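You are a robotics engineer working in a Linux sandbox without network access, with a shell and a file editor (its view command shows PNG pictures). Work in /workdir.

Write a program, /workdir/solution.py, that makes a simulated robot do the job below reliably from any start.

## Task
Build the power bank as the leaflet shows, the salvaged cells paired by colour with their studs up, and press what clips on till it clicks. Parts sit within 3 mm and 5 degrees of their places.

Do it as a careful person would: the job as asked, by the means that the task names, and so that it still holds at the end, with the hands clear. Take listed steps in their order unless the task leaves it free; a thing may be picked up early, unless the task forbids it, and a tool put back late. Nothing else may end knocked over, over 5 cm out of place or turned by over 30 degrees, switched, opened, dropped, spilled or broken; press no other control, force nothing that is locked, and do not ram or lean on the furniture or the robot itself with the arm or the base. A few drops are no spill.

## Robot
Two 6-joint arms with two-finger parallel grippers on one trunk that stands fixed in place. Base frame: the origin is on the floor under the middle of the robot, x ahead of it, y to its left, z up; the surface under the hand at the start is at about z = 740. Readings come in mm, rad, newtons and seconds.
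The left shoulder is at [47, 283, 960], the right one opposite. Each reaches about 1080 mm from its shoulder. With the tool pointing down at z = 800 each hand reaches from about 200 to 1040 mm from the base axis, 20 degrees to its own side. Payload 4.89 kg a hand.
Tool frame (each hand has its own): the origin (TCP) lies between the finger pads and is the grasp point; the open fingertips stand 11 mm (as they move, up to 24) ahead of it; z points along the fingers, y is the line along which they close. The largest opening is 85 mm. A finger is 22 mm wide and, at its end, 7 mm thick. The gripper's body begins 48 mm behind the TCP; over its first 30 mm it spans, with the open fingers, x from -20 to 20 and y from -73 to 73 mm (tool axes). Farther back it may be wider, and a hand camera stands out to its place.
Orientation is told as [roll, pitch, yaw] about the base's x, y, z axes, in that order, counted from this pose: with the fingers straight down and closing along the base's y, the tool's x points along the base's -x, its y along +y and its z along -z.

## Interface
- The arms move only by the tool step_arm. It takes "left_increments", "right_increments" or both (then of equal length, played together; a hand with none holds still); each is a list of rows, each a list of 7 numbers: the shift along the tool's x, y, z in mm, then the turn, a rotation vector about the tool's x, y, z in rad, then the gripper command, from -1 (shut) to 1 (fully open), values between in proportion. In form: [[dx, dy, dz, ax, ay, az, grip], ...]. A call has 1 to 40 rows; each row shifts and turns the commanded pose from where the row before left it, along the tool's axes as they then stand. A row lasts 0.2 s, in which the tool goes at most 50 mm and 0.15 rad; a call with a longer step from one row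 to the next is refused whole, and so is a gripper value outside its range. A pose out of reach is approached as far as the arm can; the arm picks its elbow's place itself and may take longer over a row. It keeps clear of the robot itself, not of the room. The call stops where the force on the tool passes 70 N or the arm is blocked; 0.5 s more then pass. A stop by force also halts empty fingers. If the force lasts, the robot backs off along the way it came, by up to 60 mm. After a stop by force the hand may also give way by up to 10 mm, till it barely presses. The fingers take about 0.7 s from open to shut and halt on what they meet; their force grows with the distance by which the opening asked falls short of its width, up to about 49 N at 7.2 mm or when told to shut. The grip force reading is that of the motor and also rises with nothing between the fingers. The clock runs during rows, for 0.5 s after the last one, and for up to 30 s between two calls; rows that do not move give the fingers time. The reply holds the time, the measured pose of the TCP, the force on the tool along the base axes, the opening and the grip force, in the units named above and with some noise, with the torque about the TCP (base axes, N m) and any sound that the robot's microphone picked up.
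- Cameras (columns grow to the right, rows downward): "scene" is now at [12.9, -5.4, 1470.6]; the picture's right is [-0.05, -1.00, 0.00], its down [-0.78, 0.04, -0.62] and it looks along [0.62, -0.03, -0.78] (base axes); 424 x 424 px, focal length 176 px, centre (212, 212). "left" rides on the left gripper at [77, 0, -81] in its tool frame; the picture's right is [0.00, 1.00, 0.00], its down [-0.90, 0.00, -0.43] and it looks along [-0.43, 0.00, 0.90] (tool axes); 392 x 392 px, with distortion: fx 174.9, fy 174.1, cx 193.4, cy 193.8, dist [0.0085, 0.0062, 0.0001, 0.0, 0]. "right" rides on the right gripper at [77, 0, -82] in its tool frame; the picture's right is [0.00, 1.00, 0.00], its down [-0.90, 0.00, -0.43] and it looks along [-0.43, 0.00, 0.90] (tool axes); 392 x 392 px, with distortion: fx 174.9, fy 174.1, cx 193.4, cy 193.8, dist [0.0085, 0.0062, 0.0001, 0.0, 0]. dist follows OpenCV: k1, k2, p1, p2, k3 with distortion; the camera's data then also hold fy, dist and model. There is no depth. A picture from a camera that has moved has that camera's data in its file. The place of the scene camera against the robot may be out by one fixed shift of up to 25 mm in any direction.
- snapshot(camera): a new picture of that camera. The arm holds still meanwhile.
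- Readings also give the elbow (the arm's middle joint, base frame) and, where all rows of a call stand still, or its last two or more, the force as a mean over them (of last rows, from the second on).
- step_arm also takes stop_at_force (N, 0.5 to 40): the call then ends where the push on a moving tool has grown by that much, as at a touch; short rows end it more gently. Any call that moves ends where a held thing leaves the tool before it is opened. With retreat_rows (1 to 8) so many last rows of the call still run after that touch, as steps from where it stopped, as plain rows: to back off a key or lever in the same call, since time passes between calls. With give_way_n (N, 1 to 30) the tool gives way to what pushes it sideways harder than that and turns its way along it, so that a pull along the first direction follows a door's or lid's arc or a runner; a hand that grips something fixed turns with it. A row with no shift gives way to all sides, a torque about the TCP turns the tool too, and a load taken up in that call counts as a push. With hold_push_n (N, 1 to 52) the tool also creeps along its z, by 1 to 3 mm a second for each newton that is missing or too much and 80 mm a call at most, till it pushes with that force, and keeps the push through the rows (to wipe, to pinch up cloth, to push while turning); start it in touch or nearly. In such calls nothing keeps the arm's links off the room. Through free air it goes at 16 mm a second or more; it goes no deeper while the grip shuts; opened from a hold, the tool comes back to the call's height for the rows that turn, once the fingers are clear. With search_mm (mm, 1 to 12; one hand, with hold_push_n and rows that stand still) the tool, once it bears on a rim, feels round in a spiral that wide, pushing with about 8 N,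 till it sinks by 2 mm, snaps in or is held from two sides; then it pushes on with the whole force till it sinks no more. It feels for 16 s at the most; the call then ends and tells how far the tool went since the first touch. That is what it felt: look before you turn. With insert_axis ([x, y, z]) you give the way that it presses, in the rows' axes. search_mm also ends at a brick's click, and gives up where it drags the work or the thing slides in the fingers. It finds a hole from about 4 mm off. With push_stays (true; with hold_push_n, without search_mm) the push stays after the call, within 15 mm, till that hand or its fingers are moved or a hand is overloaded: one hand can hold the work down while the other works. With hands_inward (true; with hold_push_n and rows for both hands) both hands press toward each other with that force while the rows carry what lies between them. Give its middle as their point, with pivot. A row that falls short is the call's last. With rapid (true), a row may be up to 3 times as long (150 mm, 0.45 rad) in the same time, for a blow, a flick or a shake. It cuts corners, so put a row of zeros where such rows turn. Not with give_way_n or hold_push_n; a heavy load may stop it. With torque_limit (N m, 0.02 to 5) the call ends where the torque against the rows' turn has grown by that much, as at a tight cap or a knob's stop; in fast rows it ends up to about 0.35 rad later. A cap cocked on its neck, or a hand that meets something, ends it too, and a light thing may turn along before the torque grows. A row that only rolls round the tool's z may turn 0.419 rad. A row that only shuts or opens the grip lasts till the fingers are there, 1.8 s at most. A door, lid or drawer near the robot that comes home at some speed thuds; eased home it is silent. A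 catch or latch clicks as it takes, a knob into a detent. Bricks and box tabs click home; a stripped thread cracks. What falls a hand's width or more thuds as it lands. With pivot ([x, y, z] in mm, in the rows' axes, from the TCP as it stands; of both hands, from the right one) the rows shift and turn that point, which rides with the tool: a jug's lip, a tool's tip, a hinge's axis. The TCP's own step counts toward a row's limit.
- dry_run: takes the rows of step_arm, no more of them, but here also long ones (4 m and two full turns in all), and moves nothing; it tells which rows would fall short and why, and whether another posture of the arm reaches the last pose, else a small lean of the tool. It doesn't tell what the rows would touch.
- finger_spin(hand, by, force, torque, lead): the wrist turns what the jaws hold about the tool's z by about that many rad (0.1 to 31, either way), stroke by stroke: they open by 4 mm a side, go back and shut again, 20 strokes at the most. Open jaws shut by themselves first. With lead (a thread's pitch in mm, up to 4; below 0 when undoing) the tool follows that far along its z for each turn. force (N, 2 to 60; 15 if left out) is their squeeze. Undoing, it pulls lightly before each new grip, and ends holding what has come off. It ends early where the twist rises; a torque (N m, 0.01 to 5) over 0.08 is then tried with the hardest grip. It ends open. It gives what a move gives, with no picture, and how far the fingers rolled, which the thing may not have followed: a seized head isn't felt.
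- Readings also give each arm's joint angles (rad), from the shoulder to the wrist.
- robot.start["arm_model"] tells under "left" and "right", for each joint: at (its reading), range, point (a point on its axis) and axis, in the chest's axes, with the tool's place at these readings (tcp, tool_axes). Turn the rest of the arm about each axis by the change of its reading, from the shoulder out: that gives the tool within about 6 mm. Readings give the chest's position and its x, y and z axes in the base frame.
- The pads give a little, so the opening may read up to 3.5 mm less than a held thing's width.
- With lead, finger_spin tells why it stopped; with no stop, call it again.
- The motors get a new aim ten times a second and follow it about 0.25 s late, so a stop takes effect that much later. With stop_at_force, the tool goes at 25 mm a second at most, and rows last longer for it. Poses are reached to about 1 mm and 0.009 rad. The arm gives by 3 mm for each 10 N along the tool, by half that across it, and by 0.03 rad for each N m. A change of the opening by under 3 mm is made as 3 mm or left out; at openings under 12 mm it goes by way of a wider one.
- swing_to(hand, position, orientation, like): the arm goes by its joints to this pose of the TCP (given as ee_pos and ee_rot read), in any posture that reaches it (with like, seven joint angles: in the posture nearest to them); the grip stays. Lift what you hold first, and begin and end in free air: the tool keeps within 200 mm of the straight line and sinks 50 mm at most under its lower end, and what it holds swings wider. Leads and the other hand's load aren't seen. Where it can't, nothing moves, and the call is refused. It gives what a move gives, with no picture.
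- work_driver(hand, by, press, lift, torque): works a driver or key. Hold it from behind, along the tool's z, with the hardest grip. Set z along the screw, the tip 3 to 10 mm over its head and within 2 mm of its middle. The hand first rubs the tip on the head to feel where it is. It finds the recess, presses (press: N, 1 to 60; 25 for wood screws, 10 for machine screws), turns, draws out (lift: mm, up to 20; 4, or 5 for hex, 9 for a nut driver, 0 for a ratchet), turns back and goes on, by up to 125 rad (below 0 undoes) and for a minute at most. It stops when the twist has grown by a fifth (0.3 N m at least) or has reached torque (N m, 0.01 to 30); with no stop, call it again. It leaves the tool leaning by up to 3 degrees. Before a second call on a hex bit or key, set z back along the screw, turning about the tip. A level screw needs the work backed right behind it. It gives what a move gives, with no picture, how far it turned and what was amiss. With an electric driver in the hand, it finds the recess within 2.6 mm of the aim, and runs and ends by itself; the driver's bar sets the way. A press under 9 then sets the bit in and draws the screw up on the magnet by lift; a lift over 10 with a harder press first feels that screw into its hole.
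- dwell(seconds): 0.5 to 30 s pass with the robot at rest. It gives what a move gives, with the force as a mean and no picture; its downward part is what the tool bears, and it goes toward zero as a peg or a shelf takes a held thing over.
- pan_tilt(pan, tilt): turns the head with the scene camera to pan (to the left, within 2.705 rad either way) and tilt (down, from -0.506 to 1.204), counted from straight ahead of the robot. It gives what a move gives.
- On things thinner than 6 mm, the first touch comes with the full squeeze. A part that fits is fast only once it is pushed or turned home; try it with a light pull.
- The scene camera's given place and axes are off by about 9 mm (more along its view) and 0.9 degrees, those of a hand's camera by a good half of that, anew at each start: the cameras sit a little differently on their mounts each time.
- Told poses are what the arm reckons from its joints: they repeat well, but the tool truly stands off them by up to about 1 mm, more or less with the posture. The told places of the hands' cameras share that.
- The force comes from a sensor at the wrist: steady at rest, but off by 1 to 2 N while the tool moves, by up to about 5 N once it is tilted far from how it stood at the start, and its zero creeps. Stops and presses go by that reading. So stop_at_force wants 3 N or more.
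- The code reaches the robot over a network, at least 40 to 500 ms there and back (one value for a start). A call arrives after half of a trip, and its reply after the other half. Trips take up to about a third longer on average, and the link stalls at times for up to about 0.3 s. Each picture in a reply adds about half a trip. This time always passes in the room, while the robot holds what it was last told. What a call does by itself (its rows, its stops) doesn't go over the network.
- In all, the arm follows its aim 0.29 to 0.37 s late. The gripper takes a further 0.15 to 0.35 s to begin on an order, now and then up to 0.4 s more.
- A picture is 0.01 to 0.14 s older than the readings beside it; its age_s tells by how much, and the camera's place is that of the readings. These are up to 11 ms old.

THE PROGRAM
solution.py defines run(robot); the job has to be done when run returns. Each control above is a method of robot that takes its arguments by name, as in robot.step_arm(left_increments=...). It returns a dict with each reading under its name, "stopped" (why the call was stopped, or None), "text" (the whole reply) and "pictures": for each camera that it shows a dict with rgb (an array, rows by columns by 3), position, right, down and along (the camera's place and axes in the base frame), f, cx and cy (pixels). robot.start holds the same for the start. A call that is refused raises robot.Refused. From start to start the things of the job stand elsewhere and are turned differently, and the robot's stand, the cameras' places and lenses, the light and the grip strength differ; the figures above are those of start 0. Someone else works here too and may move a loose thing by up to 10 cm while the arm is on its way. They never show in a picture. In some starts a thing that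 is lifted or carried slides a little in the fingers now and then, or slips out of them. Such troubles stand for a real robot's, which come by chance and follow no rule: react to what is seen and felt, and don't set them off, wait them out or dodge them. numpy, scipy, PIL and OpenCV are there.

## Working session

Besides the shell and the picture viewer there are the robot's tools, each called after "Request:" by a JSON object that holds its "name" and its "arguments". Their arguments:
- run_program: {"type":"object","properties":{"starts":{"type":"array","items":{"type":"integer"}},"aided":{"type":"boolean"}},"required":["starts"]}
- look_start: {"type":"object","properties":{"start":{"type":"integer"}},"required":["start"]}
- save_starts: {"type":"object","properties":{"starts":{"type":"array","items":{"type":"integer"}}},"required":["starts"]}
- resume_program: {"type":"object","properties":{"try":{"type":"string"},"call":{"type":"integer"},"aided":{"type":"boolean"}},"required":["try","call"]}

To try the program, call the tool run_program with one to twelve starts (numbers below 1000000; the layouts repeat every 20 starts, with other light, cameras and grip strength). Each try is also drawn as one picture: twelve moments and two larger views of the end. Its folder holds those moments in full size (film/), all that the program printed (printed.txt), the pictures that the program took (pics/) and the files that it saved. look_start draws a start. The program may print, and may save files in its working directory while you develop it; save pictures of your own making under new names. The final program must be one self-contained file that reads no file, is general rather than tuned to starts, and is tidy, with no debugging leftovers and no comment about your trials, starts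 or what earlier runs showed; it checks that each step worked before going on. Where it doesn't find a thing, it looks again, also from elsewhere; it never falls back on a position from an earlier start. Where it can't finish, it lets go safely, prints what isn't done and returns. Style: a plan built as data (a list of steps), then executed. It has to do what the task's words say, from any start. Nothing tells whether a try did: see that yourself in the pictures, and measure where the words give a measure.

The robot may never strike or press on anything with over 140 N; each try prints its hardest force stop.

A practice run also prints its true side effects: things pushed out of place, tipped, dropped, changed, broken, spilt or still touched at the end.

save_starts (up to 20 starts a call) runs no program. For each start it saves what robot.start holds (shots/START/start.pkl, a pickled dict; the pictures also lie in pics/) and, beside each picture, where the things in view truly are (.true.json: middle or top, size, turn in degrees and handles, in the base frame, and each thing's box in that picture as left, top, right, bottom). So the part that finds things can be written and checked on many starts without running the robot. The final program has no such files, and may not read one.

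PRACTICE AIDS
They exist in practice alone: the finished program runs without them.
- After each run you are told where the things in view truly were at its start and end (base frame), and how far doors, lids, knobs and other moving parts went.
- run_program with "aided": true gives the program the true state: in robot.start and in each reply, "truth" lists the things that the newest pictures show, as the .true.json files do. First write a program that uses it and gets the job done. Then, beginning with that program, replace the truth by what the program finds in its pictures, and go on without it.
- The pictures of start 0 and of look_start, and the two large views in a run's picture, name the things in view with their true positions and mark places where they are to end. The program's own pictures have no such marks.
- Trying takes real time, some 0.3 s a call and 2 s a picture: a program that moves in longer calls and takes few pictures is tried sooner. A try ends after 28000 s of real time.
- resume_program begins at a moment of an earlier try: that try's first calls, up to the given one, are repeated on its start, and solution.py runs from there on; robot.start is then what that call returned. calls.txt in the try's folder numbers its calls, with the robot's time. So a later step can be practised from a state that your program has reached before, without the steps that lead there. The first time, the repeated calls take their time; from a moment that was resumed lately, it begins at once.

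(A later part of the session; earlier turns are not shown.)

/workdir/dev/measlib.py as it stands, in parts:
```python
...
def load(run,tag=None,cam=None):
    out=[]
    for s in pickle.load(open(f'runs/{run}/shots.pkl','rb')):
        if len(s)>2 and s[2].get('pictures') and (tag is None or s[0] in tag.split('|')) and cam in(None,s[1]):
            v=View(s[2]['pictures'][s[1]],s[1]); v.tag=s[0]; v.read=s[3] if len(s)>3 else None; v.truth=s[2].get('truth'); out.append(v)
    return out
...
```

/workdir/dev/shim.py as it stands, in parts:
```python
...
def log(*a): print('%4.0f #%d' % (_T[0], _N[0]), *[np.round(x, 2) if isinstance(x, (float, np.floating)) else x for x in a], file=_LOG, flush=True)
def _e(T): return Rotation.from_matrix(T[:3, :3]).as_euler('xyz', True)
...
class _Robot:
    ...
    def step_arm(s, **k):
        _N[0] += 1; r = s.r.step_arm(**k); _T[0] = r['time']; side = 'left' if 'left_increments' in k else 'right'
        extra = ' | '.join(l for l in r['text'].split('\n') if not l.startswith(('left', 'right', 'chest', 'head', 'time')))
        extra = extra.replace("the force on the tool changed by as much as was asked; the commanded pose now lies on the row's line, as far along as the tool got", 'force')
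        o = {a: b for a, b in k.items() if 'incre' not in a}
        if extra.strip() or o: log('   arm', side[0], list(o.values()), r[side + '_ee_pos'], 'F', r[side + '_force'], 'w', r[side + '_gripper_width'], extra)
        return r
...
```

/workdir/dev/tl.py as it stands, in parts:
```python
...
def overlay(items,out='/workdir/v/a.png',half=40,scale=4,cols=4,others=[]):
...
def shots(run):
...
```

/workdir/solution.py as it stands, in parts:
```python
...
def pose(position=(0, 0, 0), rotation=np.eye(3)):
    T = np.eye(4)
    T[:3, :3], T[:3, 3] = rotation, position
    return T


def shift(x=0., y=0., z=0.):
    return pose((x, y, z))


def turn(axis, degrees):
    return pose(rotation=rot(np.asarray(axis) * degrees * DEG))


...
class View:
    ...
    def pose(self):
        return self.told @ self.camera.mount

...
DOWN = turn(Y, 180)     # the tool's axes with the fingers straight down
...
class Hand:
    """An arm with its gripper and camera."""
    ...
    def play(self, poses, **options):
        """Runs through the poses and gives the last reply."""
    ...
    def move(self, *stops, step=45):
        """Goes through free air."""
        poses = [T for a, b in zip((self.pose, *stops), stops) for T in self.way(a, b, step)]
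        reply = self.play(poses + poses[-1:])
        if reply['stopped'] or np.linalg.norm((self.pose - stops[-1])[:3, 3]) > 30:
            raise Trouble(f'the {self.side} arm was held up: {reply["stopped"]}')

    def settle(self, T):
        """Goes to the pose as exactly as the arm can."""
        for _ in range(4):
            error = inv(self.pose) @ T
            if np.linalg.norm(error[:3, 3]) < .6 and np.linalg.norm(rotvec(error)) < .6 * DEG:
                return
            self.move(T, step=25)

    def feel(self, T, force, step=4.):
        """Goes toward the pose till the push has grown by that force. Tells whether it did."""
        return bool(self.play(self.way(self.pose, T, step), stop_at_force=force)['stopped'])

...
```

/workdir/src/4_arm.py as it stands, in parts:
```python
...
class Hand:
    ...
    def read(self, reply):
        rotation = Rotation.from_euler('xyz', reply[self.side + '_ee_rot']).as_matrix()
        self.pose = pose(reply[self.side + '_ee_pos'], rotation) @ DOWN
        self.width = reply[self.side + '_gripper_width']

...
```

```bash
cd /workdir && cat dev/shim.py dev/ed.py dev/tl.py dev/fake.py dev/sum.py dev/sum2.py dev/h1.py fk
```

```text
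# ======== dev shim
import pickle, time as _time, traceback, functools
np.set_printoptions(suppress=True, precision=1, linewidth=200)
_LOG = open('log.txt', 'w'); _T = [0.]; _SH = []; _N = [0]; _TRUTH = {}; _B = [None]
def log(*a): print('%4.0f #%d' % (_T[0], _N[0]), *[np.round(x, 2) if isinstance(x, (float, np.floating)) else x for x in a], file=_LOG, flush=True)
def _e(T): return Rotation.from_matrix(T[:3, :3]).as_euler('xyz', True)
def _p(T): return '%s%s' % (T[:3, 3], _e(T))
class _Robot:
    def __init__(s, r): s.r = r; s.start = r.start; s.Refused = r.Refused
    def step_arm(s, **k):
        _N[0] += 1; r = s.r.step_arm(**k); _T[0] = r['time']; side = 'left' if 'left_increments' in k else 'right'
        extra = ' | '.join(l for l in r['text'].split('\n') if not l.startswith(('left', 'right', 'chest', 'head', 'time')))
        extra = extra.replace("the force on the tool changed by as much as was asked; the commanded pose now lies on the row's line, as far along as the tool got", 'force')
        o = {a: b for a, b in k.items() if 'incre' not in a}
        if extra.strip() or o: log('   arm', side[0], list(o.values()), r[side + '_ee_pos'], 'F', r[side + '_force'], 'w', r[side + '_gripper_width'], extra)
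        return r
    def snapshot(s, **k):
        _N[0] += 1; r = s.r.snapshot(**k); s.truth = r.get('truth') or []; s.pic = r['pictures'][k['camera']]
        return r
def _wrap(cls, name, before=None, after=None):
    f = getattr(cls, name)
    def g(self, *a, **k):
        if before: before(self, *a, **k)
        try: r = f(self, *a, **k)
        except Trouble as t:
            if not hasattr(t, 'told'): t.told = 1; log('!! TROUBLE in', name, t)
            raise
        if after: after(self, r, *a, **k)
        return r
    setattr(cls, name, g)
def _truth(name):
    key = {'board': 'power board', 'fuse': 'fuse', 'base': 'bank base'}.get(name, name.replace(' cell', ' round cell'))
    return [(t['centre'], t['yaw'], t['tilt']) for t in getattr(_B[0].robot, 'truth', []) if key in t['name']]
def _snap(self, v, hand):
    _SH.append(dict(n=_N[0], side=hand.side, pic=self.robot.pic, truth=self.robot.truth, mount=hand.mount, white=hand.white, hands=[(h.pose, h.width) for h in self.hands],
                    held=hand.held and (hand.held.kind.name, hand.held.body.pose), base=self.base, origin=self.ground.origin, done=len(self.done), loose=[(p.kind.name, p.body.pose) for p in self.loose]))
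    for h in self.hands:
        if h.held:
            b = h.bodies()[1]; t = [x for x in _truth(h.held.kind.name) if np.linalg.norm(x[0] - b.centre) < 25]
            if t: log('   held', h.held.kind.name, 'truth-exp in tool', (t[0][0] - b.centre) @ h.pose[:3, :3], 'tilt', t[0][2], 'yaw', t[0][1], _e(b.pose))
_wrap(Bench, 'snapshot', after=_snap)
_wrap(Bench, 'travel'); _wrap(Hand, 'move'); _wrap(Hand, 'play')
_wrap(Bench, 'calibrate', after=lambda s, r, b: log('calibrate', r, r and _p(s.base), _truth('base'), [_p(h.mount) for h in s.hands]))
_wrap(Bench, 'take_stock', after=lambda s, r, *a: log('stock', len(s.loose), ' '.join('%s(%d,%d|%d)' % (p.kind.name[:3], *p.body.centre[:2], 100 * p.quality) for p in s.loose)))
_wrap(Bench, 'examine', after=lambda s, r, p: log('examine', p.kind.name, len(r), p.body.centre, _e(p.body.pose), _truth(p.kind.name)))
_wrap(Bench, 'locate_work', after=lambda s, r, h, *a: log('work', h.side[0], _p(s.base), _truth('base')))
_wrap(Builder, 'fit', before=lambda s, st: log('==== STEP', st.name, len(s.done)))
_wrap(Builder, 'pick', before=lambda s, p, v, h, g, o: log('pick', h.side[0], _p(p.body.pose @ g.pose @ DOWN), o))
_wrap(Builder, 'close_on', after=lambda s, r, h, p, g: log('grip', h.side[0], h.width, 'off', _p(h.held.body.pose @ g.pose)) or s.snapshot(h))
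_wrap(Builder, 'insert', before=lambda s, st, h: log('insert', h.side[0]), after=lambda s, r, st, h: log('clicks', h.clicks))
_wrap(Builder, 'lower', after=lambda s, r, st, h, T: log('lower', r, h.pose[:3, 3] - T[:3, 3]))
for _n in ('pass_on', 'set_down', 'shift_aside', 'push_home', 'sits', 'turn_over', 'fetch', 'free_hands', 'line_up', 'survey', 'find'):
    if hasattr(Builder, _n): _wrap(Builder, _n, before=None if _n in ('fetch', 'find') else functools.partial(lambda n, *a, **k: log(n), _n))
_rate, _fit, _rec = rate, fit_edges, recognise
_depth = [0]
def _caller(): return traceback.extract_stack(limit=3)[0].name
_QUIET = ('fit', 'recognise', 'candidates', 'calibrate', '<genexpr>')
def rate(body, *a):
    m = _rate(body, *a); c = _caller()
    if c not in _QUIET: log('   rate', c, 'merit %.0f share %.2f outline %.2f' % (m.merit, m.share, m.outline))
    return m
def fit_edges(body, views, *a, **k):
    b = _fit(body, views, *a, **k); c = _caller()
    if c not in _QUIET: log('   fit', c, len(views), 'moved', b.centre - body.centre, rotvec(b.pose @ inv(body.pose)) / DEG)
    return b
def recognise(kind, *a, **k):
    M = _rec(kind, *a, **k); log('   rec', kind.name, '%.2f/%.2f' % (M[0].share, M[0].outline), [(round(m.merit), round(apart(kind, m.body, M[0].body)[1])) for m in M[:3]])
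    return M
_init = Builder.__init__
def _new(s, r): _init(s, r); _B[0] = s
Builder.__init__ = _new
_run = run
def run(robot):
    try: _run(_Robot(robot))
    except Exception: log(traceback.format_exc()); print(traceback.format_exc()[-600:])
    finally: pickle.dump(_SH, open('shots.pkl', 'wb'))
def sub(path, old, new, count=1):
    path='/workdir/'+path; s = open(path).read()
    assert s.count(old) >= 1, (path, old)
    open(path, 'w').write(s.replace(old, new, count))
def between(path, a, b, new):
    path='/workdir/'+path; s = open(path).read(); i = s.index(a); j = s.index(b, i) if b else len(s)
    open(path, 'w').write(s[:i] + new + s[j:])
G,P,V,A,B,U=['src/'+f for f in ('1_geometry.py','2_parts.py','3_vision.py','4_arm.py','5_bench.py','6_build.py')]
import pickle,glob,sys,os,time
import numpy as np
for f in sorted(glob.glob('/workdir/src/*.py')): exec(compile(open(f).read(),f,'exec'))
np.set_printoptions(suppress=True,precision=2,linewidth=200)
RUNS=sorted(glob.glob('/workdir/runs/01[45]_*'),key=lambda r:r[-2:])
def toolpose(r,h): return pose(r[h+'_ee_pos'],Rotation.from_euler('xyz',r[h+'_ee_rot']).as_matrix())@DOWN
class Cam:
    def __init__(s): s.mount=np.eye(4); s.white=np.ones(3)
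def dataset(run):
    S=pickle.load(open(run+'/shots.pkl','rb')); cams={'left':Cam(),'right':Cam()}; V=[]; truth={}
    if os.path.exists(run+'/cams.pkl'):
        for k,d in pickle.load(open(run+'/cams.pkl','rb')).items(): cams[k].__dict__.update(d)
    for tag,side,r,last in S[1:]:
        v=View(r['pictures'][side],cams[side]); v.tag=tag; v.side=side; v.rgb=r['pictures'][side]['rgb']
        v.hands=[Body(gripper(round(last[h+'_gripper_width'])),toolpose(last,h)) for h in cams]; V.append(v)
        for t in r['truth']: truth[t['name'],tuple(t['centre'])]=t
    return V,cams,list(truth.values())
def overlay(items,out='/workdir/v/a.png',half=40,scale=4,cols=4,others=[]):
    ims=[]
    for v,b,*lab in items:
        c=np.round(v.project(b.centre)).astype(int); M=np.array([[-scale,0,(half+c[0])*scale],[0,-scale,(half+c[1])*scale]],float)
        im=cv2.warpAffine(v.rgb[:,:,::-1].copy(),M,(2*half*scale,)*2,flags=cv2.INTER_CUBIC); im=(255*(im/255.)**.75).astype(np.uint8)
        p=v.edges_of(b,others)[0]
        for q in v.project(apply(b.pose,p)):
            a=np.round(M@[*q,1]).astype(int)
            if 0<=a.min() and a.max()<im.shape[0]-1: im[a[1]:a[1]+1+(scale>3),a[0]:a[0]+1+(scale>3)]=(0,255,255)
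        if lab: cv2.putText(im,str(lab[0]),(2,12),0,.45,(255,255,0))
        ims.append(im)
    while len(ims)%cols: ims.append(ims[0]*0)
    cv2.imwrite(out,np.vstack([np.hstack(ims[i:i+cols]) for i in range(0,len(ims),cols)]))
def euler(T): return Rotation.from_matrix(T[:3,:3]).as_euler('xyz',True)

def kind_of(name):
    if 'bank base' in name: return BASE_KIND
    if 'work board' in name: return None
    if 'round cell' in name: return KINDS.get(name.split()[0]+' cell')
    return next((k for n,k in KINDS.items() if name.endswith(n) or n in('fuse',) and n in name),None)
def true_body(t):
    k=kind_of(t['name'])
    if not k: return None
    m=k.model; R=turn(Z,t['yaw'])
    if k.name in('cover','handle'): R=R@turn(X,90)
    if k.name=='board': R=R@turn(Y,-90)
    if 'cell' in k.name and t['tilt']>45: R=turn(Z,t['yaw']-90)@turn(Y,90)
    b=Body(m,pose(t['centre'])@R@shift(*-m.centre)); flat=t['tilt'] in(0,89,90) and t['foot_top_z'][0]>=740
    if flat: b=b.moved(shift(z=(746 if t['foot_top_z'][0]>743 else 740)-b.bottom))
    b.__dict__.update(kind=k,t=t,flat=flat)
    return b
def shots(run):
    out=[]
    for d in pickle.load(open(run+'/shots.pkl','rb')):
        c=Cam(); c.mount,c.white=d['mount'],d['white']; v=View(d['pic'],c); v.rgb=d['pic']['rgb']; v.d=d; v.side=d['side']; v.n=d['n']
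        v.hands=[Body(gripper(round(w)),T) for T,w in d['hands']]; v.tool=d['hands'][d['side']=='right'][0]
        v.held=d['held'] and Body(KINDS[d['held'][0]].model,v.tool@d['held'][1]); v.name=d['held'] and d['held'][0]
        v.work=d['base'] is not None and Body(assembly(tuple(PLAN[:d['done']])),d['base']); v.ground=Ground(d['origin'])
        v.loose=[Body(KINDS[n].model,T) for n,T in d['loose']]; out.append(v)
    return out
"""Kinematics-only run of the planner on the saved layouts."""
exec(open('/workdir/dev/tl.py').read())
import json, traceback
def layout(n):
    T={}
    for f in glob.glob('/workdir/shots/%d/pics/*.true.json'%n):
        for t in json.load(open(f))['things']: T[t['name'],tuple(t['centre'])]=t
    for t in EXTRA.get(n,[]): T[t[0],t[1]]=dict(name=t[0],centre=list(t[1]),yaw=t[2],tilt=0,foot_top_z=[746,760])
    return [b for b in map(true_body,T.values()) if b]
EXTRA={6:[('power bank base',(649,50,757),-90)],12:[('power bank base',(649,100,757),-90)],15:[('red fuse link',(520,30,750),20)]}
class Fake:
    class Refused(Exception): pass
    def __init__(s,n):
        s.start=pickle.load(open('/workdir/shots/%d/start.pkl'%n,'rb')); s.T={h:toolpose(s.start,h) for h in('left','right')}; s.w=dict(left=85.,right=85.); s.calls=s.rows=s.pics=0; s.grip={}
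    def step_arm(s,**k):
        side='left' if 'left_increments' in k else 'right'; s.calls+=1
        for r in k[side+'_increments']:
            assert np.linalg.norm(r[:3])<=50 and np.linalg.norm(r[3:6])<=.15, r
            s.T[side]=s.T[side]@pose(r[:3],rot(r[3:6])); s.rows+=1; s.w[side]=max(42.5*(r[6]+1),s.grip.get(side,0))
        return {side+'_ee_pos':s.T[side][:3,3],side+'_ee_rot':Rotation.from_matrix((s.T[side]@DOWN)[:3,:3]).as_euler('xyz'),side+'_gripper_width':s.w[side],'stopped':None,'text':'snap',side+'_force':np.zeros(3)}
def fit_edges(body,*a,**k): return body
def outline_shown(*a): return .9
def rate(body,*a,**k): return Match(body,100,.9,.9)
def recognise(kind,views,spot,*a,**k):
    p=min((p for p in B.loose if p.kind is kind),key=lambda p:np.linalg.norm(p.body.centre-spot)); return [Match(p.body,100,.9,.9)]
EV=[]
class V:
    def colours(s,*a): return np.ones((3,3))
class FB(Builder):
    def snapshot(s,hand,*a,**k): s.robot.pics+=1; return V()
    def balance(s,v): pass
    def candidates(s,kind,views,area):
        if kind is BASE_KIND: return [Match(b,1,.9,.9) for b in s.truth if b.kind is kind]
        return [Match(b,1,.9,.9) for b in s.truth if b.kind is kind]
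    def take_stock(s,views,r):
        if not hasattr(s,'stocked'):
            s.stocked=1
            for b in s.truth:
                if b.kind is BASE_KIND: continue
                k=b.kind
                if not b.flat or b.t['tilt'] not in (0,89,90):
                    b=min(s.ground.rests(b),key=lambda w:abs(w.centre[2]-b.centre[2])+abs(lean(w)-min(b.t['tilt'],abs(90-b.t['tilt'])))/3)
                s.loose.append(Part(k,b))
    def close_on(s,hand,part,grasp,*a):
        s.robot.grip[hand.side]=grasp.width; super().close_on(hand,part,grasp,*a)
    def let_go(s,hand,*a):
        s.robot.grip[hand.side]=0; super().let_go(hand,*a)
    def push_home(s,step,hand,*a):
        try: super().push_home(step,hand,*a)
        except Trouble as t:
            if 'go down' not in str(t): raise
    def views_of(s,*a,**k):
        v=super().views_of(*a,**k)
        if len(v)<2: EV.append('%dview@%d'%(len(v),len(s.done)))
        return v
for _n in('shift_aside','roll','turn_over'):
    if hasattr(Builder,_n):
        def _f(s,part,*a,_n=_n,**k): EV.append(_n+':'+part.kind.name); return getattr(Builder,_n)(s,part,*a,**k)
        setattr(FB,_n,_f)
def play(n,prep=None):
    global B
    B=FB(Fake(n)); B.truth=layout(n); EV.clear(); t0=time.time()
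    try:
        B.survey(B.find_base())
        if prep: prep(B)
        for step in PLAN[len(B.done):]:
            try: B.fit(step)
            except Trouble as t:
                EV.append('FAIL %s: %s'%(step.name,t))
                if os.environ.get('TB'): traceback.print_exc()
                for h in B.hands:
                    if h.held: h.held=None; B.robot.grip={}; h.move(shift(z=100)@h.pose)
                B.loose=[p for p in B.loose if p.kind is not step.kind]; B.done.append(step)
        for h in B.hands: B.park(h)
    except Trouble as t:
        EV.append('FATAL %s'%t)
        if os.environ.get('TB'): traceback.print_exc()
    print(n,len(B.truth),'calls',B.robot.calls,'rows',B.robot.rows,'pics',B.robot.pics,'%.0fs'%(time.time()-t0),' | '.join(EV),flush=True)
if __name__=='__main__' and sys.argv[0].endswith('fake.py'):
    for n in sys.argv[1:]: play(int(n))
import sys,re,glob
for run in sys.argv[1:]:
    out=[]; cur=None
    for l in open(run+'/log.txt'):
        t=l.split(None,2)[2].strip() if len(l.split())>2 else ''
        if t.startswith('==== STEP'): cur=[t.split()[2][:4]+':']; out.append(cur)
        if cur is None: continue
        if t.startswith('lower'): z=float(re.findall(r'-?[\d.]+',t)[-1]); cur.append(('v' if 'True' in t else 'X%.0f'%z))
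        m=re.match(r'arm \w \[(12|24|34|40)\]',t)
        if m: cur.append(m.group(1)+('*' if 'snap' in t else ''))
        elif 'snap' in t: cur.append('*')
        if t in('shift_aside','turn_over','survey','push_home'): cur.append(t[:4].upper())
        if 'TROUBLE' in t: cur.append('!'+' '.join(t.split()[-4:]))
        if t.startswith('rate sits'):
            s,o=float(t.split()[5]),float(t.split()[7])
            if (s+2*o)/3<.55: cur.append('q%.2f'%((s+2*o)/3))
    print(run.split('/')[-1][4:],' '.join(c[0]+','.join(c[1:]) for c in out if c[1:]!=['v','PUSH']))
import sys,re,numpy as np
N=lambda s:[float(x) for x in re.findall(r'-?\d+\.?\d*',s)]
for run in sys.argv[1:]:
    W=[];H=[]
    for l in open(run+'/log.txt'):
        t=l.split(None,2)[2].strip() if len(l.split())>2 else ''
        if t.startswith('==== STEP'): step=t.split()[-1]
        if t.startswith('work'):
            n=N(t)
            if len(n)>8: W.append('%s%s(%.1f,%.1f)'%(step,t[5],n[0]-n[6],n[1]-n[7]))
        if t.startswith('held'):
            n=N(t[t.index('['):])
            if abs(n[2])>2.3 or abs(n[0])>2: H.append('%s%s'%(t.split()[1][:3],n[:3]))
    print(run[-3:],' '.join(W)); print('    slid',' '.join(H))
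exec(open('/workdir/dev/tl.py').read())
items=[]
for run in sorted(glob.glob('runs/017_start[012]')):
    for v in shots(run):
        if v.held and v.tool[2,2]<-.99 and np.linalg.norm((v.held.centre-v.work.centre)[:2])<60:
            b=fit_edges(v.held,[v],[],(1,.7,.7,1,1.5,.5),v.tool[:3,:3]); w=fit_edges(v.work,[v],[b],(.7,.7,.1,.02,.02,.4))
            step=PLAN[v.d['done']]; R=v.tool[:3,:3]
            print(run[-1],v.name,'bottom moved',(b.pose[:3,3]-v.held.pose[:3,3])@R,'rot',rotvec(b.pose@inv(v.held.pose))/DEG@R,'work',(w.pose-v.work.pose)[:3,3]@R,'off',((b.pose[:3,3]-apply(w.pose,step.home))*(1,1,0))@R, 'outl %.2f'%outline_shown(b,[v],[]))
            if v.name=='board' or len(items)<1: items+=[(v,b,run[-1]),(v,w)]
overlay(items,half=70,scale=3,cols=3)
#!/bin/bash
cd /workdir; (python3 dev/fake.py 0 2 4 6 8 10 12 14 16 18 > v/f0.txt 2>&1 & python3 dev/fake.py 1 3 5 7 9 11 13 15 17 19 > v/f1.txt 2>&1; wait); sort -n v/f0.txt v/f1.txt | cut -c1-260
```

```bash
cd /workdir && python3 dev/sum.py runs/018_*; python3 dev/sum2.py runs/018_start1; grep -n "STEP cover" runs/018_start1/log.txt; awk '/STEP cover/{c++} c==1' runs/018_start1/log.txt | cut -c1-220 | head -70
```

```text
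start0 gree:!out of the fingers boar:v,12,24* plat:v,12,24,34,40 fuse:v,12* cove:v,12* disp:!out of the fingers disp:!not between the fingers disp:!not between the fingers disp:!not between the fingers
start1 gree:X20,X20,X20,v,PUSH boar:v,12,24,34* plat:v,12,24,34,40 fuse:SHIF,v,12* cove:12,X7,12,X6,12,X58,12,X5,12,X5,!out of the fingers cove:SURV,12,v,12* disp:SHIF,v,12,24,34* butt:v,12,24* lens:SHIF,!not between the fingers lens:SHIF,!not between the fingers lens:SHIF,!not between the fingers lens:SHIF,!not between the fingers
start10 boar:v,12,24,34*,q0.53 plat:v,12,24,34,40 fuse:SHIF,v,12* cove:v,12,24* disp:v,12,24,34* butt:!not between the fingers butt:!not between the fingers butt:!not between the fingers butt:!not between the fingers
start2 boar:SHIF,v,12,24* plat:v,12,24,34,40 fuse:SHIF,v,12* cove:v,12,24* disp:v,12,24,34* butt:SHIF,v,12,24,34* lens:v,12,24,34* hand:v,12*
start3 gree:v,PUSH,12,24,34,40 gree:v,PUSH,12,24,34,40 boar:v,12,24,34* plat:SHIF,v,12,24,34,40 fuse:v,12* cove:v,12,24* disp:v,12,24,34* butt:!out of the fingers butt:v,12,24* lens:v,12* hand:v,12,24*
start4 boar:v,12,24,34* plat:v,12,24,34,40 fuse:SHIF,v,12* cove:v,12,24* disp:v,12,24,34,40,v,12,24* butt:v,12,24,34* lens:v,12* hand:v,12,24*
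start5 boar:SHIF,v,12,24,34* plat:v,12,24,34,40 fuse:v,12* cove:SURV,SURV,v,12,24* disp:v,12,24* butt:v,12,24* lens:v,12,24* hand:v,12,24*
start8 gree:!out of the fingers pink:!out of the fingers pink:!out of the fingers pink:X21,X21,X21,v,PUSH blue:X20,X20,X19,v,PUSH boar:v,12,24* plat:v,12,24,34,40 fuse:*,v cove:v,12,24* disp:v,12,24,34* butt:!not between the fingers butt:!not between the fingers butt:!not between the fingers butt:!not between the fingers
rt1 0l(-0.2,1.6) 1l(0.1,1.5) 2l(-0.9,1.7) 3l(-0.8,1.9) 4l(-0.9,1.6) 5l(-0.7,1.7) 6l(-0.3,1.5) 7l(-0.5,0.8) 8l(-0.3,1.1) 9r(-0.3,1.5) 9r(-0.2,1.2) 10r(0.1,1.4) 11l(-0.4,1.3) 11l(-0.1,1.0)
    slid cov[0.4, -0.3, 3.3] cov[0.4, -0.6, 2.6] cov[-0.2, -1.0, 2.7] cov[-0.1, -0.6, 6.2] cov[0.2, 0.0, 6.0] cov[0.2, 0.0, 7.0] cov[0.6, -0.6, 6.6] cov[1.2, -0.2, 12.8]
285: 616 #312 ==== STEP cover 9
344: 795 #386 ==== STEP cover 9
 616 #312 ==== STEP cover 9
 630 #317    rec cover 0.89/0.94 [(10757, 0), (10486, 180), (10422, 180)]
 638 #321    rec cover 0.92/0.95 [(11060, 0), (10859, 180), (10854, 180)]
 638 #321    rec handle 0.84/0.86 [(879, 0), (-13, 180)]
 638 #321 examine cover 4 [ 712.  -137.4  775.2] [ 90.   0. -92.] [([711.0, -139.0, 775.0], -92.0, 90)]
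 638 #321 pick r [713.7 -87.4 784. ][ 0. -0. 88.] 85.0
 647 #323    arm r [6] [713.9, -87.7, 784.7] F [0.2, 0.3, 0.1] w 84.8 
 647 #324    fit pick 1 moved [-0.  -1.   0.2] [0.  0.  0.1]
 647 #324    rate pick merit 16754 share 0.97 outline 0.87
 647 #324    fit pick 5 moved [-0.  -0.1 -0. ] [0. 0. 0.]
 650 #325 grip r 72.5 off [-0.2  0.   0.7][ 0. -0.  0.]
 650 #326    held cover truth-exp in tool [1.3 0.1 0.6] tilt 90 yaw -92.0 [ 90.3  -0.5 -91.9]
 652 #327 pass_on
 660 #330    held cover truth-exp in tool [ 0.9 -0.3  0.9] tilt 45 yaw 179.0 [ 44.8  -0.1 179.8]
 666 #332    held cover truth-exp in tool [ 0.9 -0.3  0.9] tilt 45 yaw 179.0 [ 44.8  -0.1 179.8]
 666 #332    fit pass_on 2 moved [-1.6  0.7 -0.9] [-0.  -0.1 -0.8]
 666 #332    rate pass_on merit 9629 share 0.85 outline 0.95
 674 #334    arm l [6] [549.2, 22.0, 926.9] F [1.0, 2.3, 1.0] w 72.5 
 676 #335 grip l 58.0 off [-0.5  0.   0.9][0.  0.1 0. ]
 676 #336    held cover truth-exp in tool [-0.7  0.1  0.2] tilt 45 yaw 179.0 [ 44.9  -0.  178.9]
 676 #336    held cover truth-exp in tool [ 0.9 -0.3  0.9] tilt 45 yaw 179.0 [ 44.8  -0.1 179.8]
 684 #339 insert l
 684 #339 line_up
 688 #341    held cover truth-exp in tool [ 0.2 -0.5 -0.2] tilt 0 yaw -90.0 [  0.    0.1 -90.2]
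 688 #341    fit line_up 1 moved [-0.6  0.8 -0.2] [ 0.2  0.  -0.2]
 688 #341    fit line_up 1 moved [-0.6  0.8 -0.2] [ 0.2 -0.  -0.2]
 688 #341    fit line_up 1 moved [-0.1  0.2 -0. ] [-0.   0.   0.1]
 695 #343    arm l [5] [601.7, -0.2, 835.4] F [-0.1, -0.2, 1.2] w 58.0 stopped in row 24 (left hand): force
 697 #344    arm l [12] [601.4, -0.6, 834.9] F [0.3, -0.1, 1.1] w 58.0 stopped in row 6 (left hand): force
 697 #344 lower False [ 0.2 -0.7  6.6]
 707 #347    arm l [5] [600.3, -0.2, 838.9] F [0.2, 0.6, -0.3] w 58.0 stopped in row 23 (left hand): force
 709 #348    arm l [12] [600.7, -0.8, 834.7] F [0.6, 0.3, 1.3] w 58.0 stopped in row 8 (left hand): force
 709 #348 lower False [ 0.7 -0.9  6.4]
 719 #354    arm l [5] [602.4, 0.1, 888.3] F [0.2, 0.2, 1.3] w 58.0 stopped in row 6 (left hand): force
 721 #355    arm l [12] [603.3, 0.3, 886.8] F [0.5, -0.1, 0.6] w 58.0 stopped in row 6 (left hand): force
 721 #355 lower False [ 0.9  0.2 58.5]
 730 #358    arm l [5] [601.1, -1.3, 833.9] F [-1.2, 0.3, 1.1] w 58.0 stopped in row 25 (left hand): force
 732 #359    arm l [12] [601.1, -1.3, 833.7] F [-0.1, 0.1, 1.7] w 58.0 stopped in row 5 (left hand): force
 732 #359 lower False [-0.1 -0.2  5.4]
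 746 #365    arm l [5] [601.2, 0.9, 834.4] F [0.5, -1.2, 1.7] w 58.0 stopped in row 24 (left hand): force
 748 #366    arm l [12] [600.9, 0.1, 833.4] F [1.1, -3.2, 1.0] w 58.0 stopped in row 6 (left hand): force
 748 #366 lower False [-0.3 -1.2  5.1]
 753 #369    held cover truth-exp in tool [ 0.4 -0.3  3.3] tilt 12 yaw -120.0 [  -0.3   12.2 -120.5]
 758 #371    held cover truth-exp in tool [ 0.4 -0.6  2.6] tilt 12 yaw 120.0 [ -0.1  12.1 119.9]
 758 #371    fit locate_work 2 moved [0.3 0.9 0. ] [0. 0. 0.]
 758 #371    rate locate_work merit -3558 share -0.92 outline 0.28
 758 #371    rec base -0.92/0.20 [(-2646, 0), (-2891, 179), (-2979, 180)]
 764 #373    held cover truth-exp in tool [-0.2 -1.   2.7] tilt 0 yaw 180.0 [ -0.    0.  179.6]
 767 #375    held cover truth-exp in tool [-0.1 -0.6  6.2] tilt 0 yaw 180.0 [  0.1   0.  179.6]
 773 #378    held cover truth-exp in tool [0.2 0.  6. ] tilt 0 yaw -180.0 [  -0.1    0.2 -179.9]
 776 #380    held cover truth-exp in tool [0.2 0.  7. ] tilt 0 yaw -180.0 [  -0.1    0.2 -179.9]
 784 #383    held cover truth-exp in tool [ 0.6 -0.6  6.6] tilt 12 yaw -120.0 [  -0.1   12.3 -120.4]
 789 #385    held cover truth-exp in tool [ 1.2 -0.2 12.8] tilt 12 yaw 120.0 [  0.1  12.3 119.7]
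 789 #385    fit locate_work 2 moved [-0.5 -1.3  0.1] [0.  0.  0.5]
 789 #385    rate locate_work merit -3647 share -0.93 outline 0.31
 789 #385    rec base -0.89/0.13 [(-2863, 0), (-3091, 180), (-3220, 180)]
 795 #386    arm l [] [687.7, 345.8, 983.5] F [0.3, -0.2, 0.0] w 54.8 heard: thud | stopped in row 12 (left hand): the held thing left the tool; the commanded pose is now the measured one
 795 #386 !! TROUBLE in play the cover slipped out of the fingers
 795 #386 free_hands
```

View /workdir/start0/pics/000_scene.png

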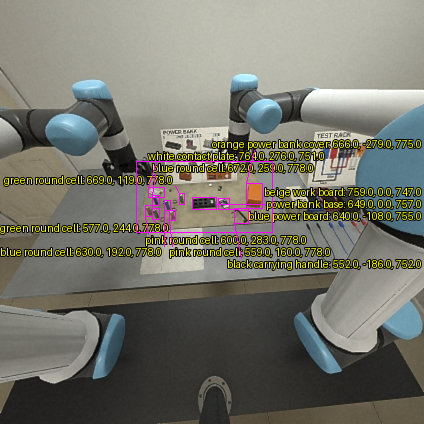

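```bash
cd /workdir && sed -n 336,348p runs/018_start1/calls.txt | cut -c1-200; grep -n "work l\|work r" runs/018_start1/log.txt | sed -n 7,12p | cut -c1-200; ls runs/018_start1; cat > dev/t10.py <<'E'
exec(open('/workdir/dev/tl.py').read())
V=[v for v in shots('runs/018_start1') if v.n in (341,)]
v=V[0]
overlay([(v,v.held),(v,v.work)],half=130,scale=2,cols=2)
E
python3 dev/t10.py
```

```text
336 676.2 s snapshot
337 678.4 s step_arm
338 680.4 s step_arm
339 683.8 s step_arm
340 687.8 s step_arm
341 688.1 s snapshot
342 689.8 s step_arm
343 695.4 s step_arm
344 697.4 s step_arm
345 700.0 s step_arm
346 701.4 s step_arm
347 706.7 s step_arm
348 709.1 s step_arm
215: 480 #243 work l [599.7   1.5 746. ][  0.   0. -90.] [([600.0, 0.0, 757.0], -90.0, 0)]
244: 544 #275 work l [600.5   0.8 746. ][  0.    0.  -90.3] [([601.0, 0.0, 757.0], -90.0, 0)]
282: 616 #312 work l [600.7   1.1 746. ][  0.    0.  -90.3] [([601.0, 0.0, 757.0], -90.0, 0)]
354: 874 #421 work r [600.7   2.5 746. ][  0.    0.  -89.7] [([601.0, 1.0, 757.0], -90.0, 0)]
385: 955 #457 work r [600.8   3.2 746. ][  0.    0.  -89.9] [([601.0, 2.0, 757.0], -90.0, 0)]
426:1038 #497 work r [601.1   3.4 746. ][  0.   0. -90.] [([601.0, 2.0, 757.0], -90.0, 0)]
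calls.txt
film
film.png
log.txt
pics
printed.txt
shots.pkl
solution.py
```

View /workdir/v/a.png

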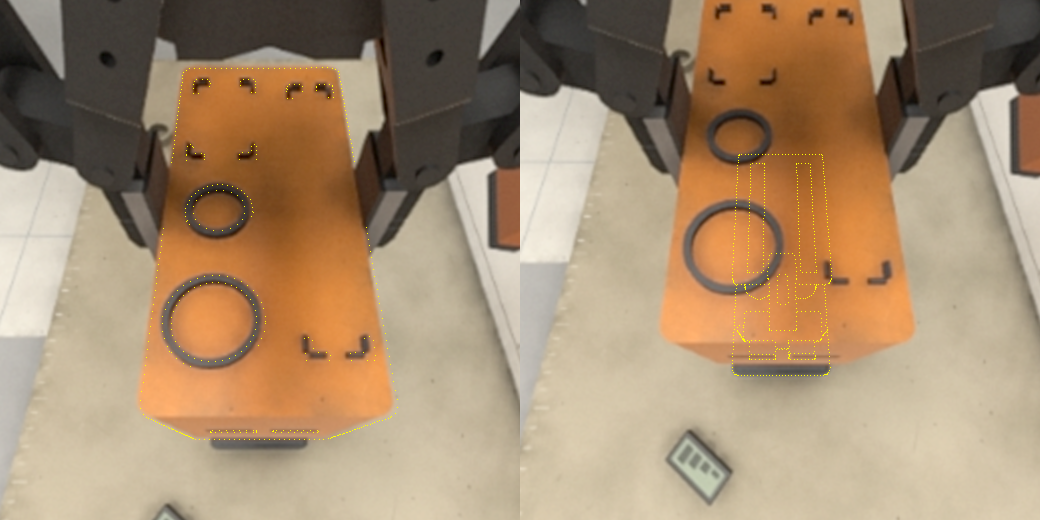

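```bash
cd /workdir && cat > dev/x1.py <<'E'

def run(robot):
    S=pickle.load(open('/workdir/shots/1/start.pkl','rb')); st=dict(S); st.update(robot.start); st['arm_model']=S['arm_model']
    R=_Robot(robot); R.start=st
    h=Hand(R,'left'); h.opening=55
    T=h.pose.copy(); T[:3,3]=(601.2,0.1,828.3)
    def still():
        r=robot.step_arm(left_increments=[[0,0,0,0,0,0,2*55/85-1]]*3); return np.array(r['left_force']),np.array(r['left_moment']),r
    h.settle(shift(z=69)@T); h.feel(shift(z=12)@T,5,3)
    F0,M0,r=still(); log('zero',F0,M0*1000)
    for dx,dy in [(0,0),(0,1),(0,-1),(-1,0),(1,0),(-1,1),(-1,-1),(0,2),(0,-2),(-2,0),(1,1),(1,-1),(0,0)]:
        G=shift(dx,dy)@T
        h.move(shift(z=12)@G,step=10); h.settle(shift(z=11)@G); p0=h.pose[:3,3]-T[:3,3]
        F0,M0,r=still()
        hit=h.feel(shift(z=2.5)@G,5,2); p1=h.pose[:3,3]-T[:3,3]
        if hit: h.play([shift(z=-3)@h.pose]*3)
        F,M,r=still(); dF,dM=F-F0,(M-M0)*1000
        log('POKE',(dx,dy),p0,hit,p1,h.pose[:3,3]-T[:3,3],'yaw',_e(h.pose@DOWN),'F0',F0,'dF',dF,'dM',dM,'at',np.cross(dF,dM)/max(dF@dF,1))
    h.move(shift(z=12)@T,step=10)
E
cat src/*.py dev/shim.py dev/x1.py > solution.py
```

```text
(no output)
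```

Request:
{"name": "resume_program", "arguments": {"try": "018_start1", "call": 340, "aided": true}}

```text
start 1: the program ran to its end; ended at 854 s after 105 calls; force stops 0; side effects: bank cover is still touched; picture: runs/019_start1/film.png
truly, at the start (base frame, mm): green round cell middle [544.0, 206.0, 778.0], turned 23.0 degrees; green round cell middle [619.0, 180.0, 778.0], turned 109.0 degrees; pink round cell middle [593.0, 277.0, 778.0], turned -101.0 degrees; pink round cell middle [509.0, 160.0, 778.0], turned -90.0 degrees; blue round cell middle [649.0, 239.0, 778.0], turned -13.0 degrees; blue round cell middle [582.0, 141.0, 778.0], turned -54.0 degrees; white contact plate middle [717.0, 231.0, 751.0], turned 113.0 degrees; blue power board middle [482.0, -283.0, 755.0], turned 76.0 degrees; red fuse link middle [445.0, 289.0, 748.0], turned 107.0 degrees; orange power bank cover middle [711.0, -139.0, 775.0], turned -92.0 degrees; charge display middle [555.0, -109.0, 750.0], turned 142.0 degrees; green power button middle [545.0, 30.0, 751.0], turned -91.0 degrees; white torch lens middle [441.0, -211.0, 750.0], turned -69.0 degrees; black carrying handle middle [642.0, -264.0, 752.0], turned 102.0 degrees; power bank base middle [599.0, 0.0, 757.0], turned -90.0 degrees; beige work board middle [709.0, 0.0, 747.0], turned -90.0 degrees
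truly, at the end (base frame, mm): green round cell middle [588.0, 45.0, 781.0], turned -11.0 degrees; green round cell middle [616.0, 45.0, 781.0], turned 108.0 degrees; pink round cell middle [589.0, 18.0, 781.0], turned -148.0 degrees; pink round cell middle [615.0, 18.0, 781.0], turned -141.0 degrees; blue round cell middle [588.0, -9.0, 781.0], turned -59.0 degrees; blue round cell middle [615.0, -9.0, 781.0], turned -106.0 degrees; white contact plate middle [602.0, 18.0, 814.0], turned -90.0 degrees; red fuse link middle [602.0, -29.0, 824.0], turned 89.0 degrees; orange power bank cover middle [601.0, 1.0, 801.0], turned -90.0 degrees; charge display middle [555.0, -109.0, 750.0], turned 142.0 degrees; green power button middle [545.0, 30.0, 751.0], turned -91.0 degrees; white torch lens middle [441.0, -211.0, 750.0], turned -69.0 degrees; black carrying handle middle [642.0, -264.0, 752.0], turned 102.0 degrees; power bank base middle [602.0, 1.0, 757.0], turned -90.0 degrees; beige work board middle [709.0, 0.0, 747.0], turned -90.0 degrees; leaflet middle [868.0, 0.0, 879.0], turned -90.0 degrees
```

```bash
cd /workdir && grep -E "POKE|zero|Trace|Error" runs/019_start1/log.txt | cut -c1-260
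```

```text
 694 #2 zero [ 0.5  0.  -0.1] [10. 70. 20.]
 708 #9 POKE (0, 0) [-0.3  0.  11.2] True [-0.2 -0.4  6.9] [-0.2 -0.2  6.8] yaw [ 0.  -0.  89.8] F0 [ 0.6  0.2 -0.2] dF [-1.  -1.5  6.3] dM [-20. -10.  30.] at [ 0.4 -2.2 -0.5]
 722 #16 POKE (0, 1) [-0.3  1.2 11.2] True [0.3 0.8 6.8] [0.4 0.7 6.6] yaw [ 0.  -0.2 89.8] F0 [ 0.5  0.4 -0.4] dF [-1.3 -0.2  6.7] dM [100.   0.   0.] at [-0.  14.4  0.4]
 734 #22 POKE (0, -1) [-0.3 -0.6 11.2] True [ 0.1 -0.6  6.8] [ 0.3 -0.9  6.7] yaw [ 0.  -0.1 89.8] F0 [ 0.4  0.1 -0.3] dF [-0.8  2.8  6.4] dM [30. 40.  0.] at [-5.2  3.9 -2.3]
 745 #27 POKE (-1, 0) [-1.   0.2 11.1] True [-0.6 -0.2  6.6] [-0.5  0.   6.5] yaw [ 0.   0.1 89.8] F0 [ 0.3  0.1 -0.2] dF [-0.2 -1.1  6.3] dM [-10.  70.  30.] at [-11.6  -1.4  -0.6]
 759 #34 POKE (1, 0) [ 0.7 -0.4 10.7] True [ 0.8 -0.4  9.1] [ 1.1 -0.4  7. ] yaw [ 0.2 -0.1 89.7] F0 [ 0.6  0.  -0.4] dF [-0.9  0.3  2.4] dM [-140.   50.    0.] at [-18.  -50.5  -0.5]
 767 #37 POKE (-1, 1) [-1.1  1.5 11. ] True [-0.7  1.   6.7] [-0.5  0.8  6.5] yaw [-0.2  0.1 89.7] F0 [ 0.8  0.4 -0.4] dF [-0.4 -0.1  5.9] dM [-20. 140. -20.] at [-23.6  -3.6  -1.7]
 781 #44 POKE (-1, -1) [-1.  -0.7 11. ] True [-1.3 -0.2  7.1] [-1.  -0.5  6.8] yaw [-0.2 -0.  90. ] F0 [ 0.6  0.3 -0.8] dF [-0.9  2.9  7. ] dM [-20. 100. -30.] at [-13.5  -2.9  -0.5]
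 792 #49 POKE (0, 2) [ 0.2  2.  10.7] True [0.1 1.4 6.8] [0.1 1.3 6.7] yaw [ 0.   0.1 89.7] F0 [ 0.5  0.  -0.1] dF [-1.3  0.5  6.2] dM [-40.  20.  60.] at [-2.3 -4.2 -0.1]
 804 #55 POKE (0, -2) [ 0.4 -1.8 11.2] True [ 0.1 -1.2  7.4] [ 0.3 -1.   6.9] yaw [ 0.1  0.2 89.9] F0 [ 0.1  0.  -0.4] dF [-0.4  1.6  5.4] dM [-130.  -20.   40.] at [  5.4 -21.5   6.8]
 815 #60 POKE (-2, 0) [-2.5 -0.2 10.9] True [-2.1  0.6  6.6] [-1.8  0.2  6.5] yaw [-0.1  0.1 89.7] F0 [ 0.9 -0.4 -0.4] dF [-0.6  0.9  6.1] dM [-120.   40.    0.] at [ -6.4 -19.1   2.2]
 828 #66 POKE (1, 1) [ 0.9  1.  10.9] True [0.9 0.9 6.8] [1.2 0.8 6.6] yaw [ 0.1  0.  89.9] F0 [-0.5  0.   0. ] dF [-0.8  1.4  6.5] dM [-70. -70.  20.] at [10.8 -9.8  3.4]
 841 #73 POKE (1, -1) [ 0.7 -1.6 11.3] True [ 1.4 -0.9  7.5] [ 1.5 -0.8  6.6] yaw [ 0.   0.1 90. ] F0 [ 0.6  0.2 -0.4] dF [-1.3  2.4  5.6] dM [-240.   50.  -20.] at [ -8.5 -35.3  13.2]
 851 #77 POKE (0, 0) [-0.3  0.5 10.9] True [ 0.5 -0.4  6.7] [ 0.7 -0.6  6.5] yaw [ 0.  -0.  89.7] F0 [ 0.7  0.4 -0.4] dF [-1.2  1.   6.3] dM [-210.  -20.  -10.] at [  2.8 -31.7   5.6]
```

```bash
cd /workdir && python3 - <<'E'
s=open('dev/x1.py').read()
s=s.replace("for dx,dy in [(0,0),(0,1),(0,-1),(-1,0),(1,0),(-1,1),(-1,-1),(0,2),(0,-2),(-2,0),(1,1),(1,-1),(0,0)]:","for dx,dy,yaw,f in [(0,0,1,5),(0,0,-1,5),(0,0,.6,5),(0,0,-.6,5),(0,0,1.6,5),(0,0,-1.6,5),(0,0,0,12),(0,0,0,20),(0,0,0,30)]:")
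s=s.replace("G=shift(dx,dy)@T","G=shift(dx,dy)@T@turn(-Z,yaw)").replace("hit=h.feel(shift(z=2.5)@G,5,2)","hit=h.feel(shift(z=2.5-(f-5)*.3)@G,f,2)").replace("log('POKE',(dx,dy)","log('POKE',(yaw,f)")
s=s.replace("h.move(shift(z=12)@G,step=10);","h.move(shift(z=14)@G@turn(Z,2),step=10); h.move(shift(z=12)@G,step=10);")
open('dev/x1.py','w').write(s)
E
cat src/*.py dev/shim.py dev/x1.py > solution.py
```

```text
(no output)
```

Request:
{"name": "resume_program", "arguments": {"try": "018_start1", "call": 340, "aided": true}}

```text
start 1: the program ran to its end; ended at 814 s after 76 calls; force stops 0; side effects: bank cover is still touched; picture: runs/020_start1/film.png
truly, at the start (base frame, mm): green round cell middle [544.0, 206.0, 778.0], turned 23.0 degrees; green round cell middle [619.0, 180.0, 778.0], turned 109.0 degrees; pink round cell middle [593.0, 277.0, 778.0], turned -101.0 degrees; pink round cell middle [509.0, 160.0, 778.0], turned -90.0 degrees; blue round cell middle [649.0, 239.0, 778.0], turned -13.0 degrees; blue round cell middle [582.0, 141.0, 778.0], turned -54.0 degrees; white contact plate middle [717.0, 231.0, 751.0], turned 113.0 degrees; blue power board middle [482.0, -283.0, 755.0], turned 76.0 degrees; red fuse link middle [445.0, 289.0, 748.0], turned 107.0 degrees; orange power bank cover middle [711.0, -139.0, 775.0], turned -92.0 degrees; charge display middle [555.0, -109.0, 750.0], turned 142.0 degrees; green power button middle [545.0, 30.0, 751.0], turned -91.0 degrees; white torch lens middle [441.0, -211.0, 750.0], turned -69.0 degrees; black carrying handle middle [642.0, -264.0, 752.0], turned 102.0 degrees; power bank base middle [599.0, 0.0, 757.0], turned -90.0 degrees; beige work board middle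 [709.0, 0.0, 747.0], turned -90.0 degrees
truly, at the end (base frame, mm): green round cell middle [588.0, 45.0, 781.0], turned -11.0 degrees; green round cell middle [615.0, 44.0, 781.0], turned 108.0 degrees; pink round cell middle [588.0, 18.0, 781.0], turned -148.0 degrees; blue round cell middle [588.0, -9.0, 781.0], turned -59.0 degrees; white contact plate middle [602.0, 17.0, 814.0], turned -91.0 degrees; orange power bank cover middle [602.0, 2.0, 803.0], turned -90.0 degrees; charge display middle [555.0, -109.0, 750.0], turned 142.0 degrees; green power button middle [545.0, 30.0, 751.0], turned -91.0 degrees; white torch lens middle [441.0, -211.0, 750.0], turned -69.0 degrees; black carrying handle middle [642.0, -264.0, 752.0], turned 102.0 degrees; power bank base middle [602.0, 1.0, 757.0], turned -90.0 degrees; beige work board middle [709.0, 0.0, 747.0], turned -90.0 degrees; leaflet middle [868.0, 0.0, 879.0], turned -90.0 degrees; black barrel plug middle [408.0, -504.0, 745.0], turned -90.0 degrees; black barrel plug middle [408.0, -556.0, 745.0], turned -90.0 degrees; blue slim plug middle [407.0, -620.0, 744.0], turned -90.0 degrees
```

```bash
cd /workdir && grep -E "POKE|zero|Trace|Error|snap" $(ls -d runs/*_start1 | tail -1)/log.txt | cut -c1-260
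```

```text
 694 #2 zero [ 0.4  0.1 -0.1] [-10.  70.  20.]
 707 #8 POKE (1, 5) [ 0.5 -0.1 11.3] True [ 0.  -0.1  5.1] [ 0.  -0.5  2.6] yaw [ 0.2 -0.  90.8] F0 [ 0.3  0.6 -0.1] dF [-0.3 -1.2  1.3] dM [ 90.  20. -40.] at [ 6.8 32.6 31.7]
 721 #15 POKE (-1, 5) [ 0.1  0.4 10.8] True [0.3 0.2 6.7] [ 0.4 -0.1  6.5] yaw [ 0.1 -0.6 89.2] F0 [0.2 0.2 0.2] dF [ 0.1 -0.9  5.2] dM [ 60. 170.  20.] at [-32.4  11.1   2.5]
 735 #22 POKE (0.6, 5) [ 0.2 -0.3 10.7] False [0.2 0.1 2.8] [0.2 0.1 2.8] yaw [ 0.3  0.1 90.4] F0 [ 0.4  0.3 -0.3] dF [ 0.1 -0.5  0.2] dM [20. 30. 20.] at [-16.   2.  13.]
 750 #29 POKE (-0.6, 5) [ 0.4  0.3 10.8] True [ 0.  -0.8  5.4] [ 0.  -0.7  2.5] yaw [ 0.2 -0.3 89.2] F0 [ 0.5  0.5 -0.6] dF [-0.4 -0.3  1.2] dM [ 40.   0. 130.] at [-23.1  59.2   7.1]
 764 #36 POKE (1.6, 5) [-0.1  0.3 11.2] True [ 0.8 -0.6  6.4] [ 0.7 -0.6  6.2] yaw [ 0.2  0.3 90.7] F0 [ 0.3  0.1 -0.1] dF [-0.9  1.6  6.7] dM [-170.  250.  -40.] at [-36.  -24.3   1. ]
 776 #41 POKE (-1.6, 5) [-0.1 -0.2 11.3] True [ 0.1 -0.9  5.9] [ 0.  -0.5  4.5] yaw [ 0.1 -0.1 88.7] F0 [ 0.5  0.2 -0.4] dF [-1.   0.2  0.2] dM [-50. -10. 160.] at [ 31.5 138.9  18.5]
 786 #45 POKE (0, 12) [ 0.   0.1 10.9] False [0.8 0.  5.7] [0.8 0.  5.7] yaw [ 0.3  0.2 89.9] F0 [ 0.4 -0.2 -0.4] dF [ 1.   2.5 10.4] dM [-100.  190.  -70.] at [-18.6  -8.4   3.8]
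 796 #49 POKE (0, 20) [-0.1 -0.1 10.7] False [-0.1 -0.4  1.9] [-0.1 -0.4  1.9] yaw [ 0.  -0.5 89.6] F0 [ 0.4  0.4 -0.4] dF [-1.2 -0.3  6.7] dM [190.  20. -60.] at [-2.5 25.9  0.7]
 811 #56 POKE (0, 30) [-0.2 -0.7 10.6] False [-0.1 -0.5  1.5] [-0.1 -0.5  1.5] yaw [-0.1 -0.2 89.7] F0 [ 0.4  0.4 -0.3] dF [-1.8  0.2 14.8] dM [  90.  150. -130.] at [-10.1   4.9  -1.3]
```

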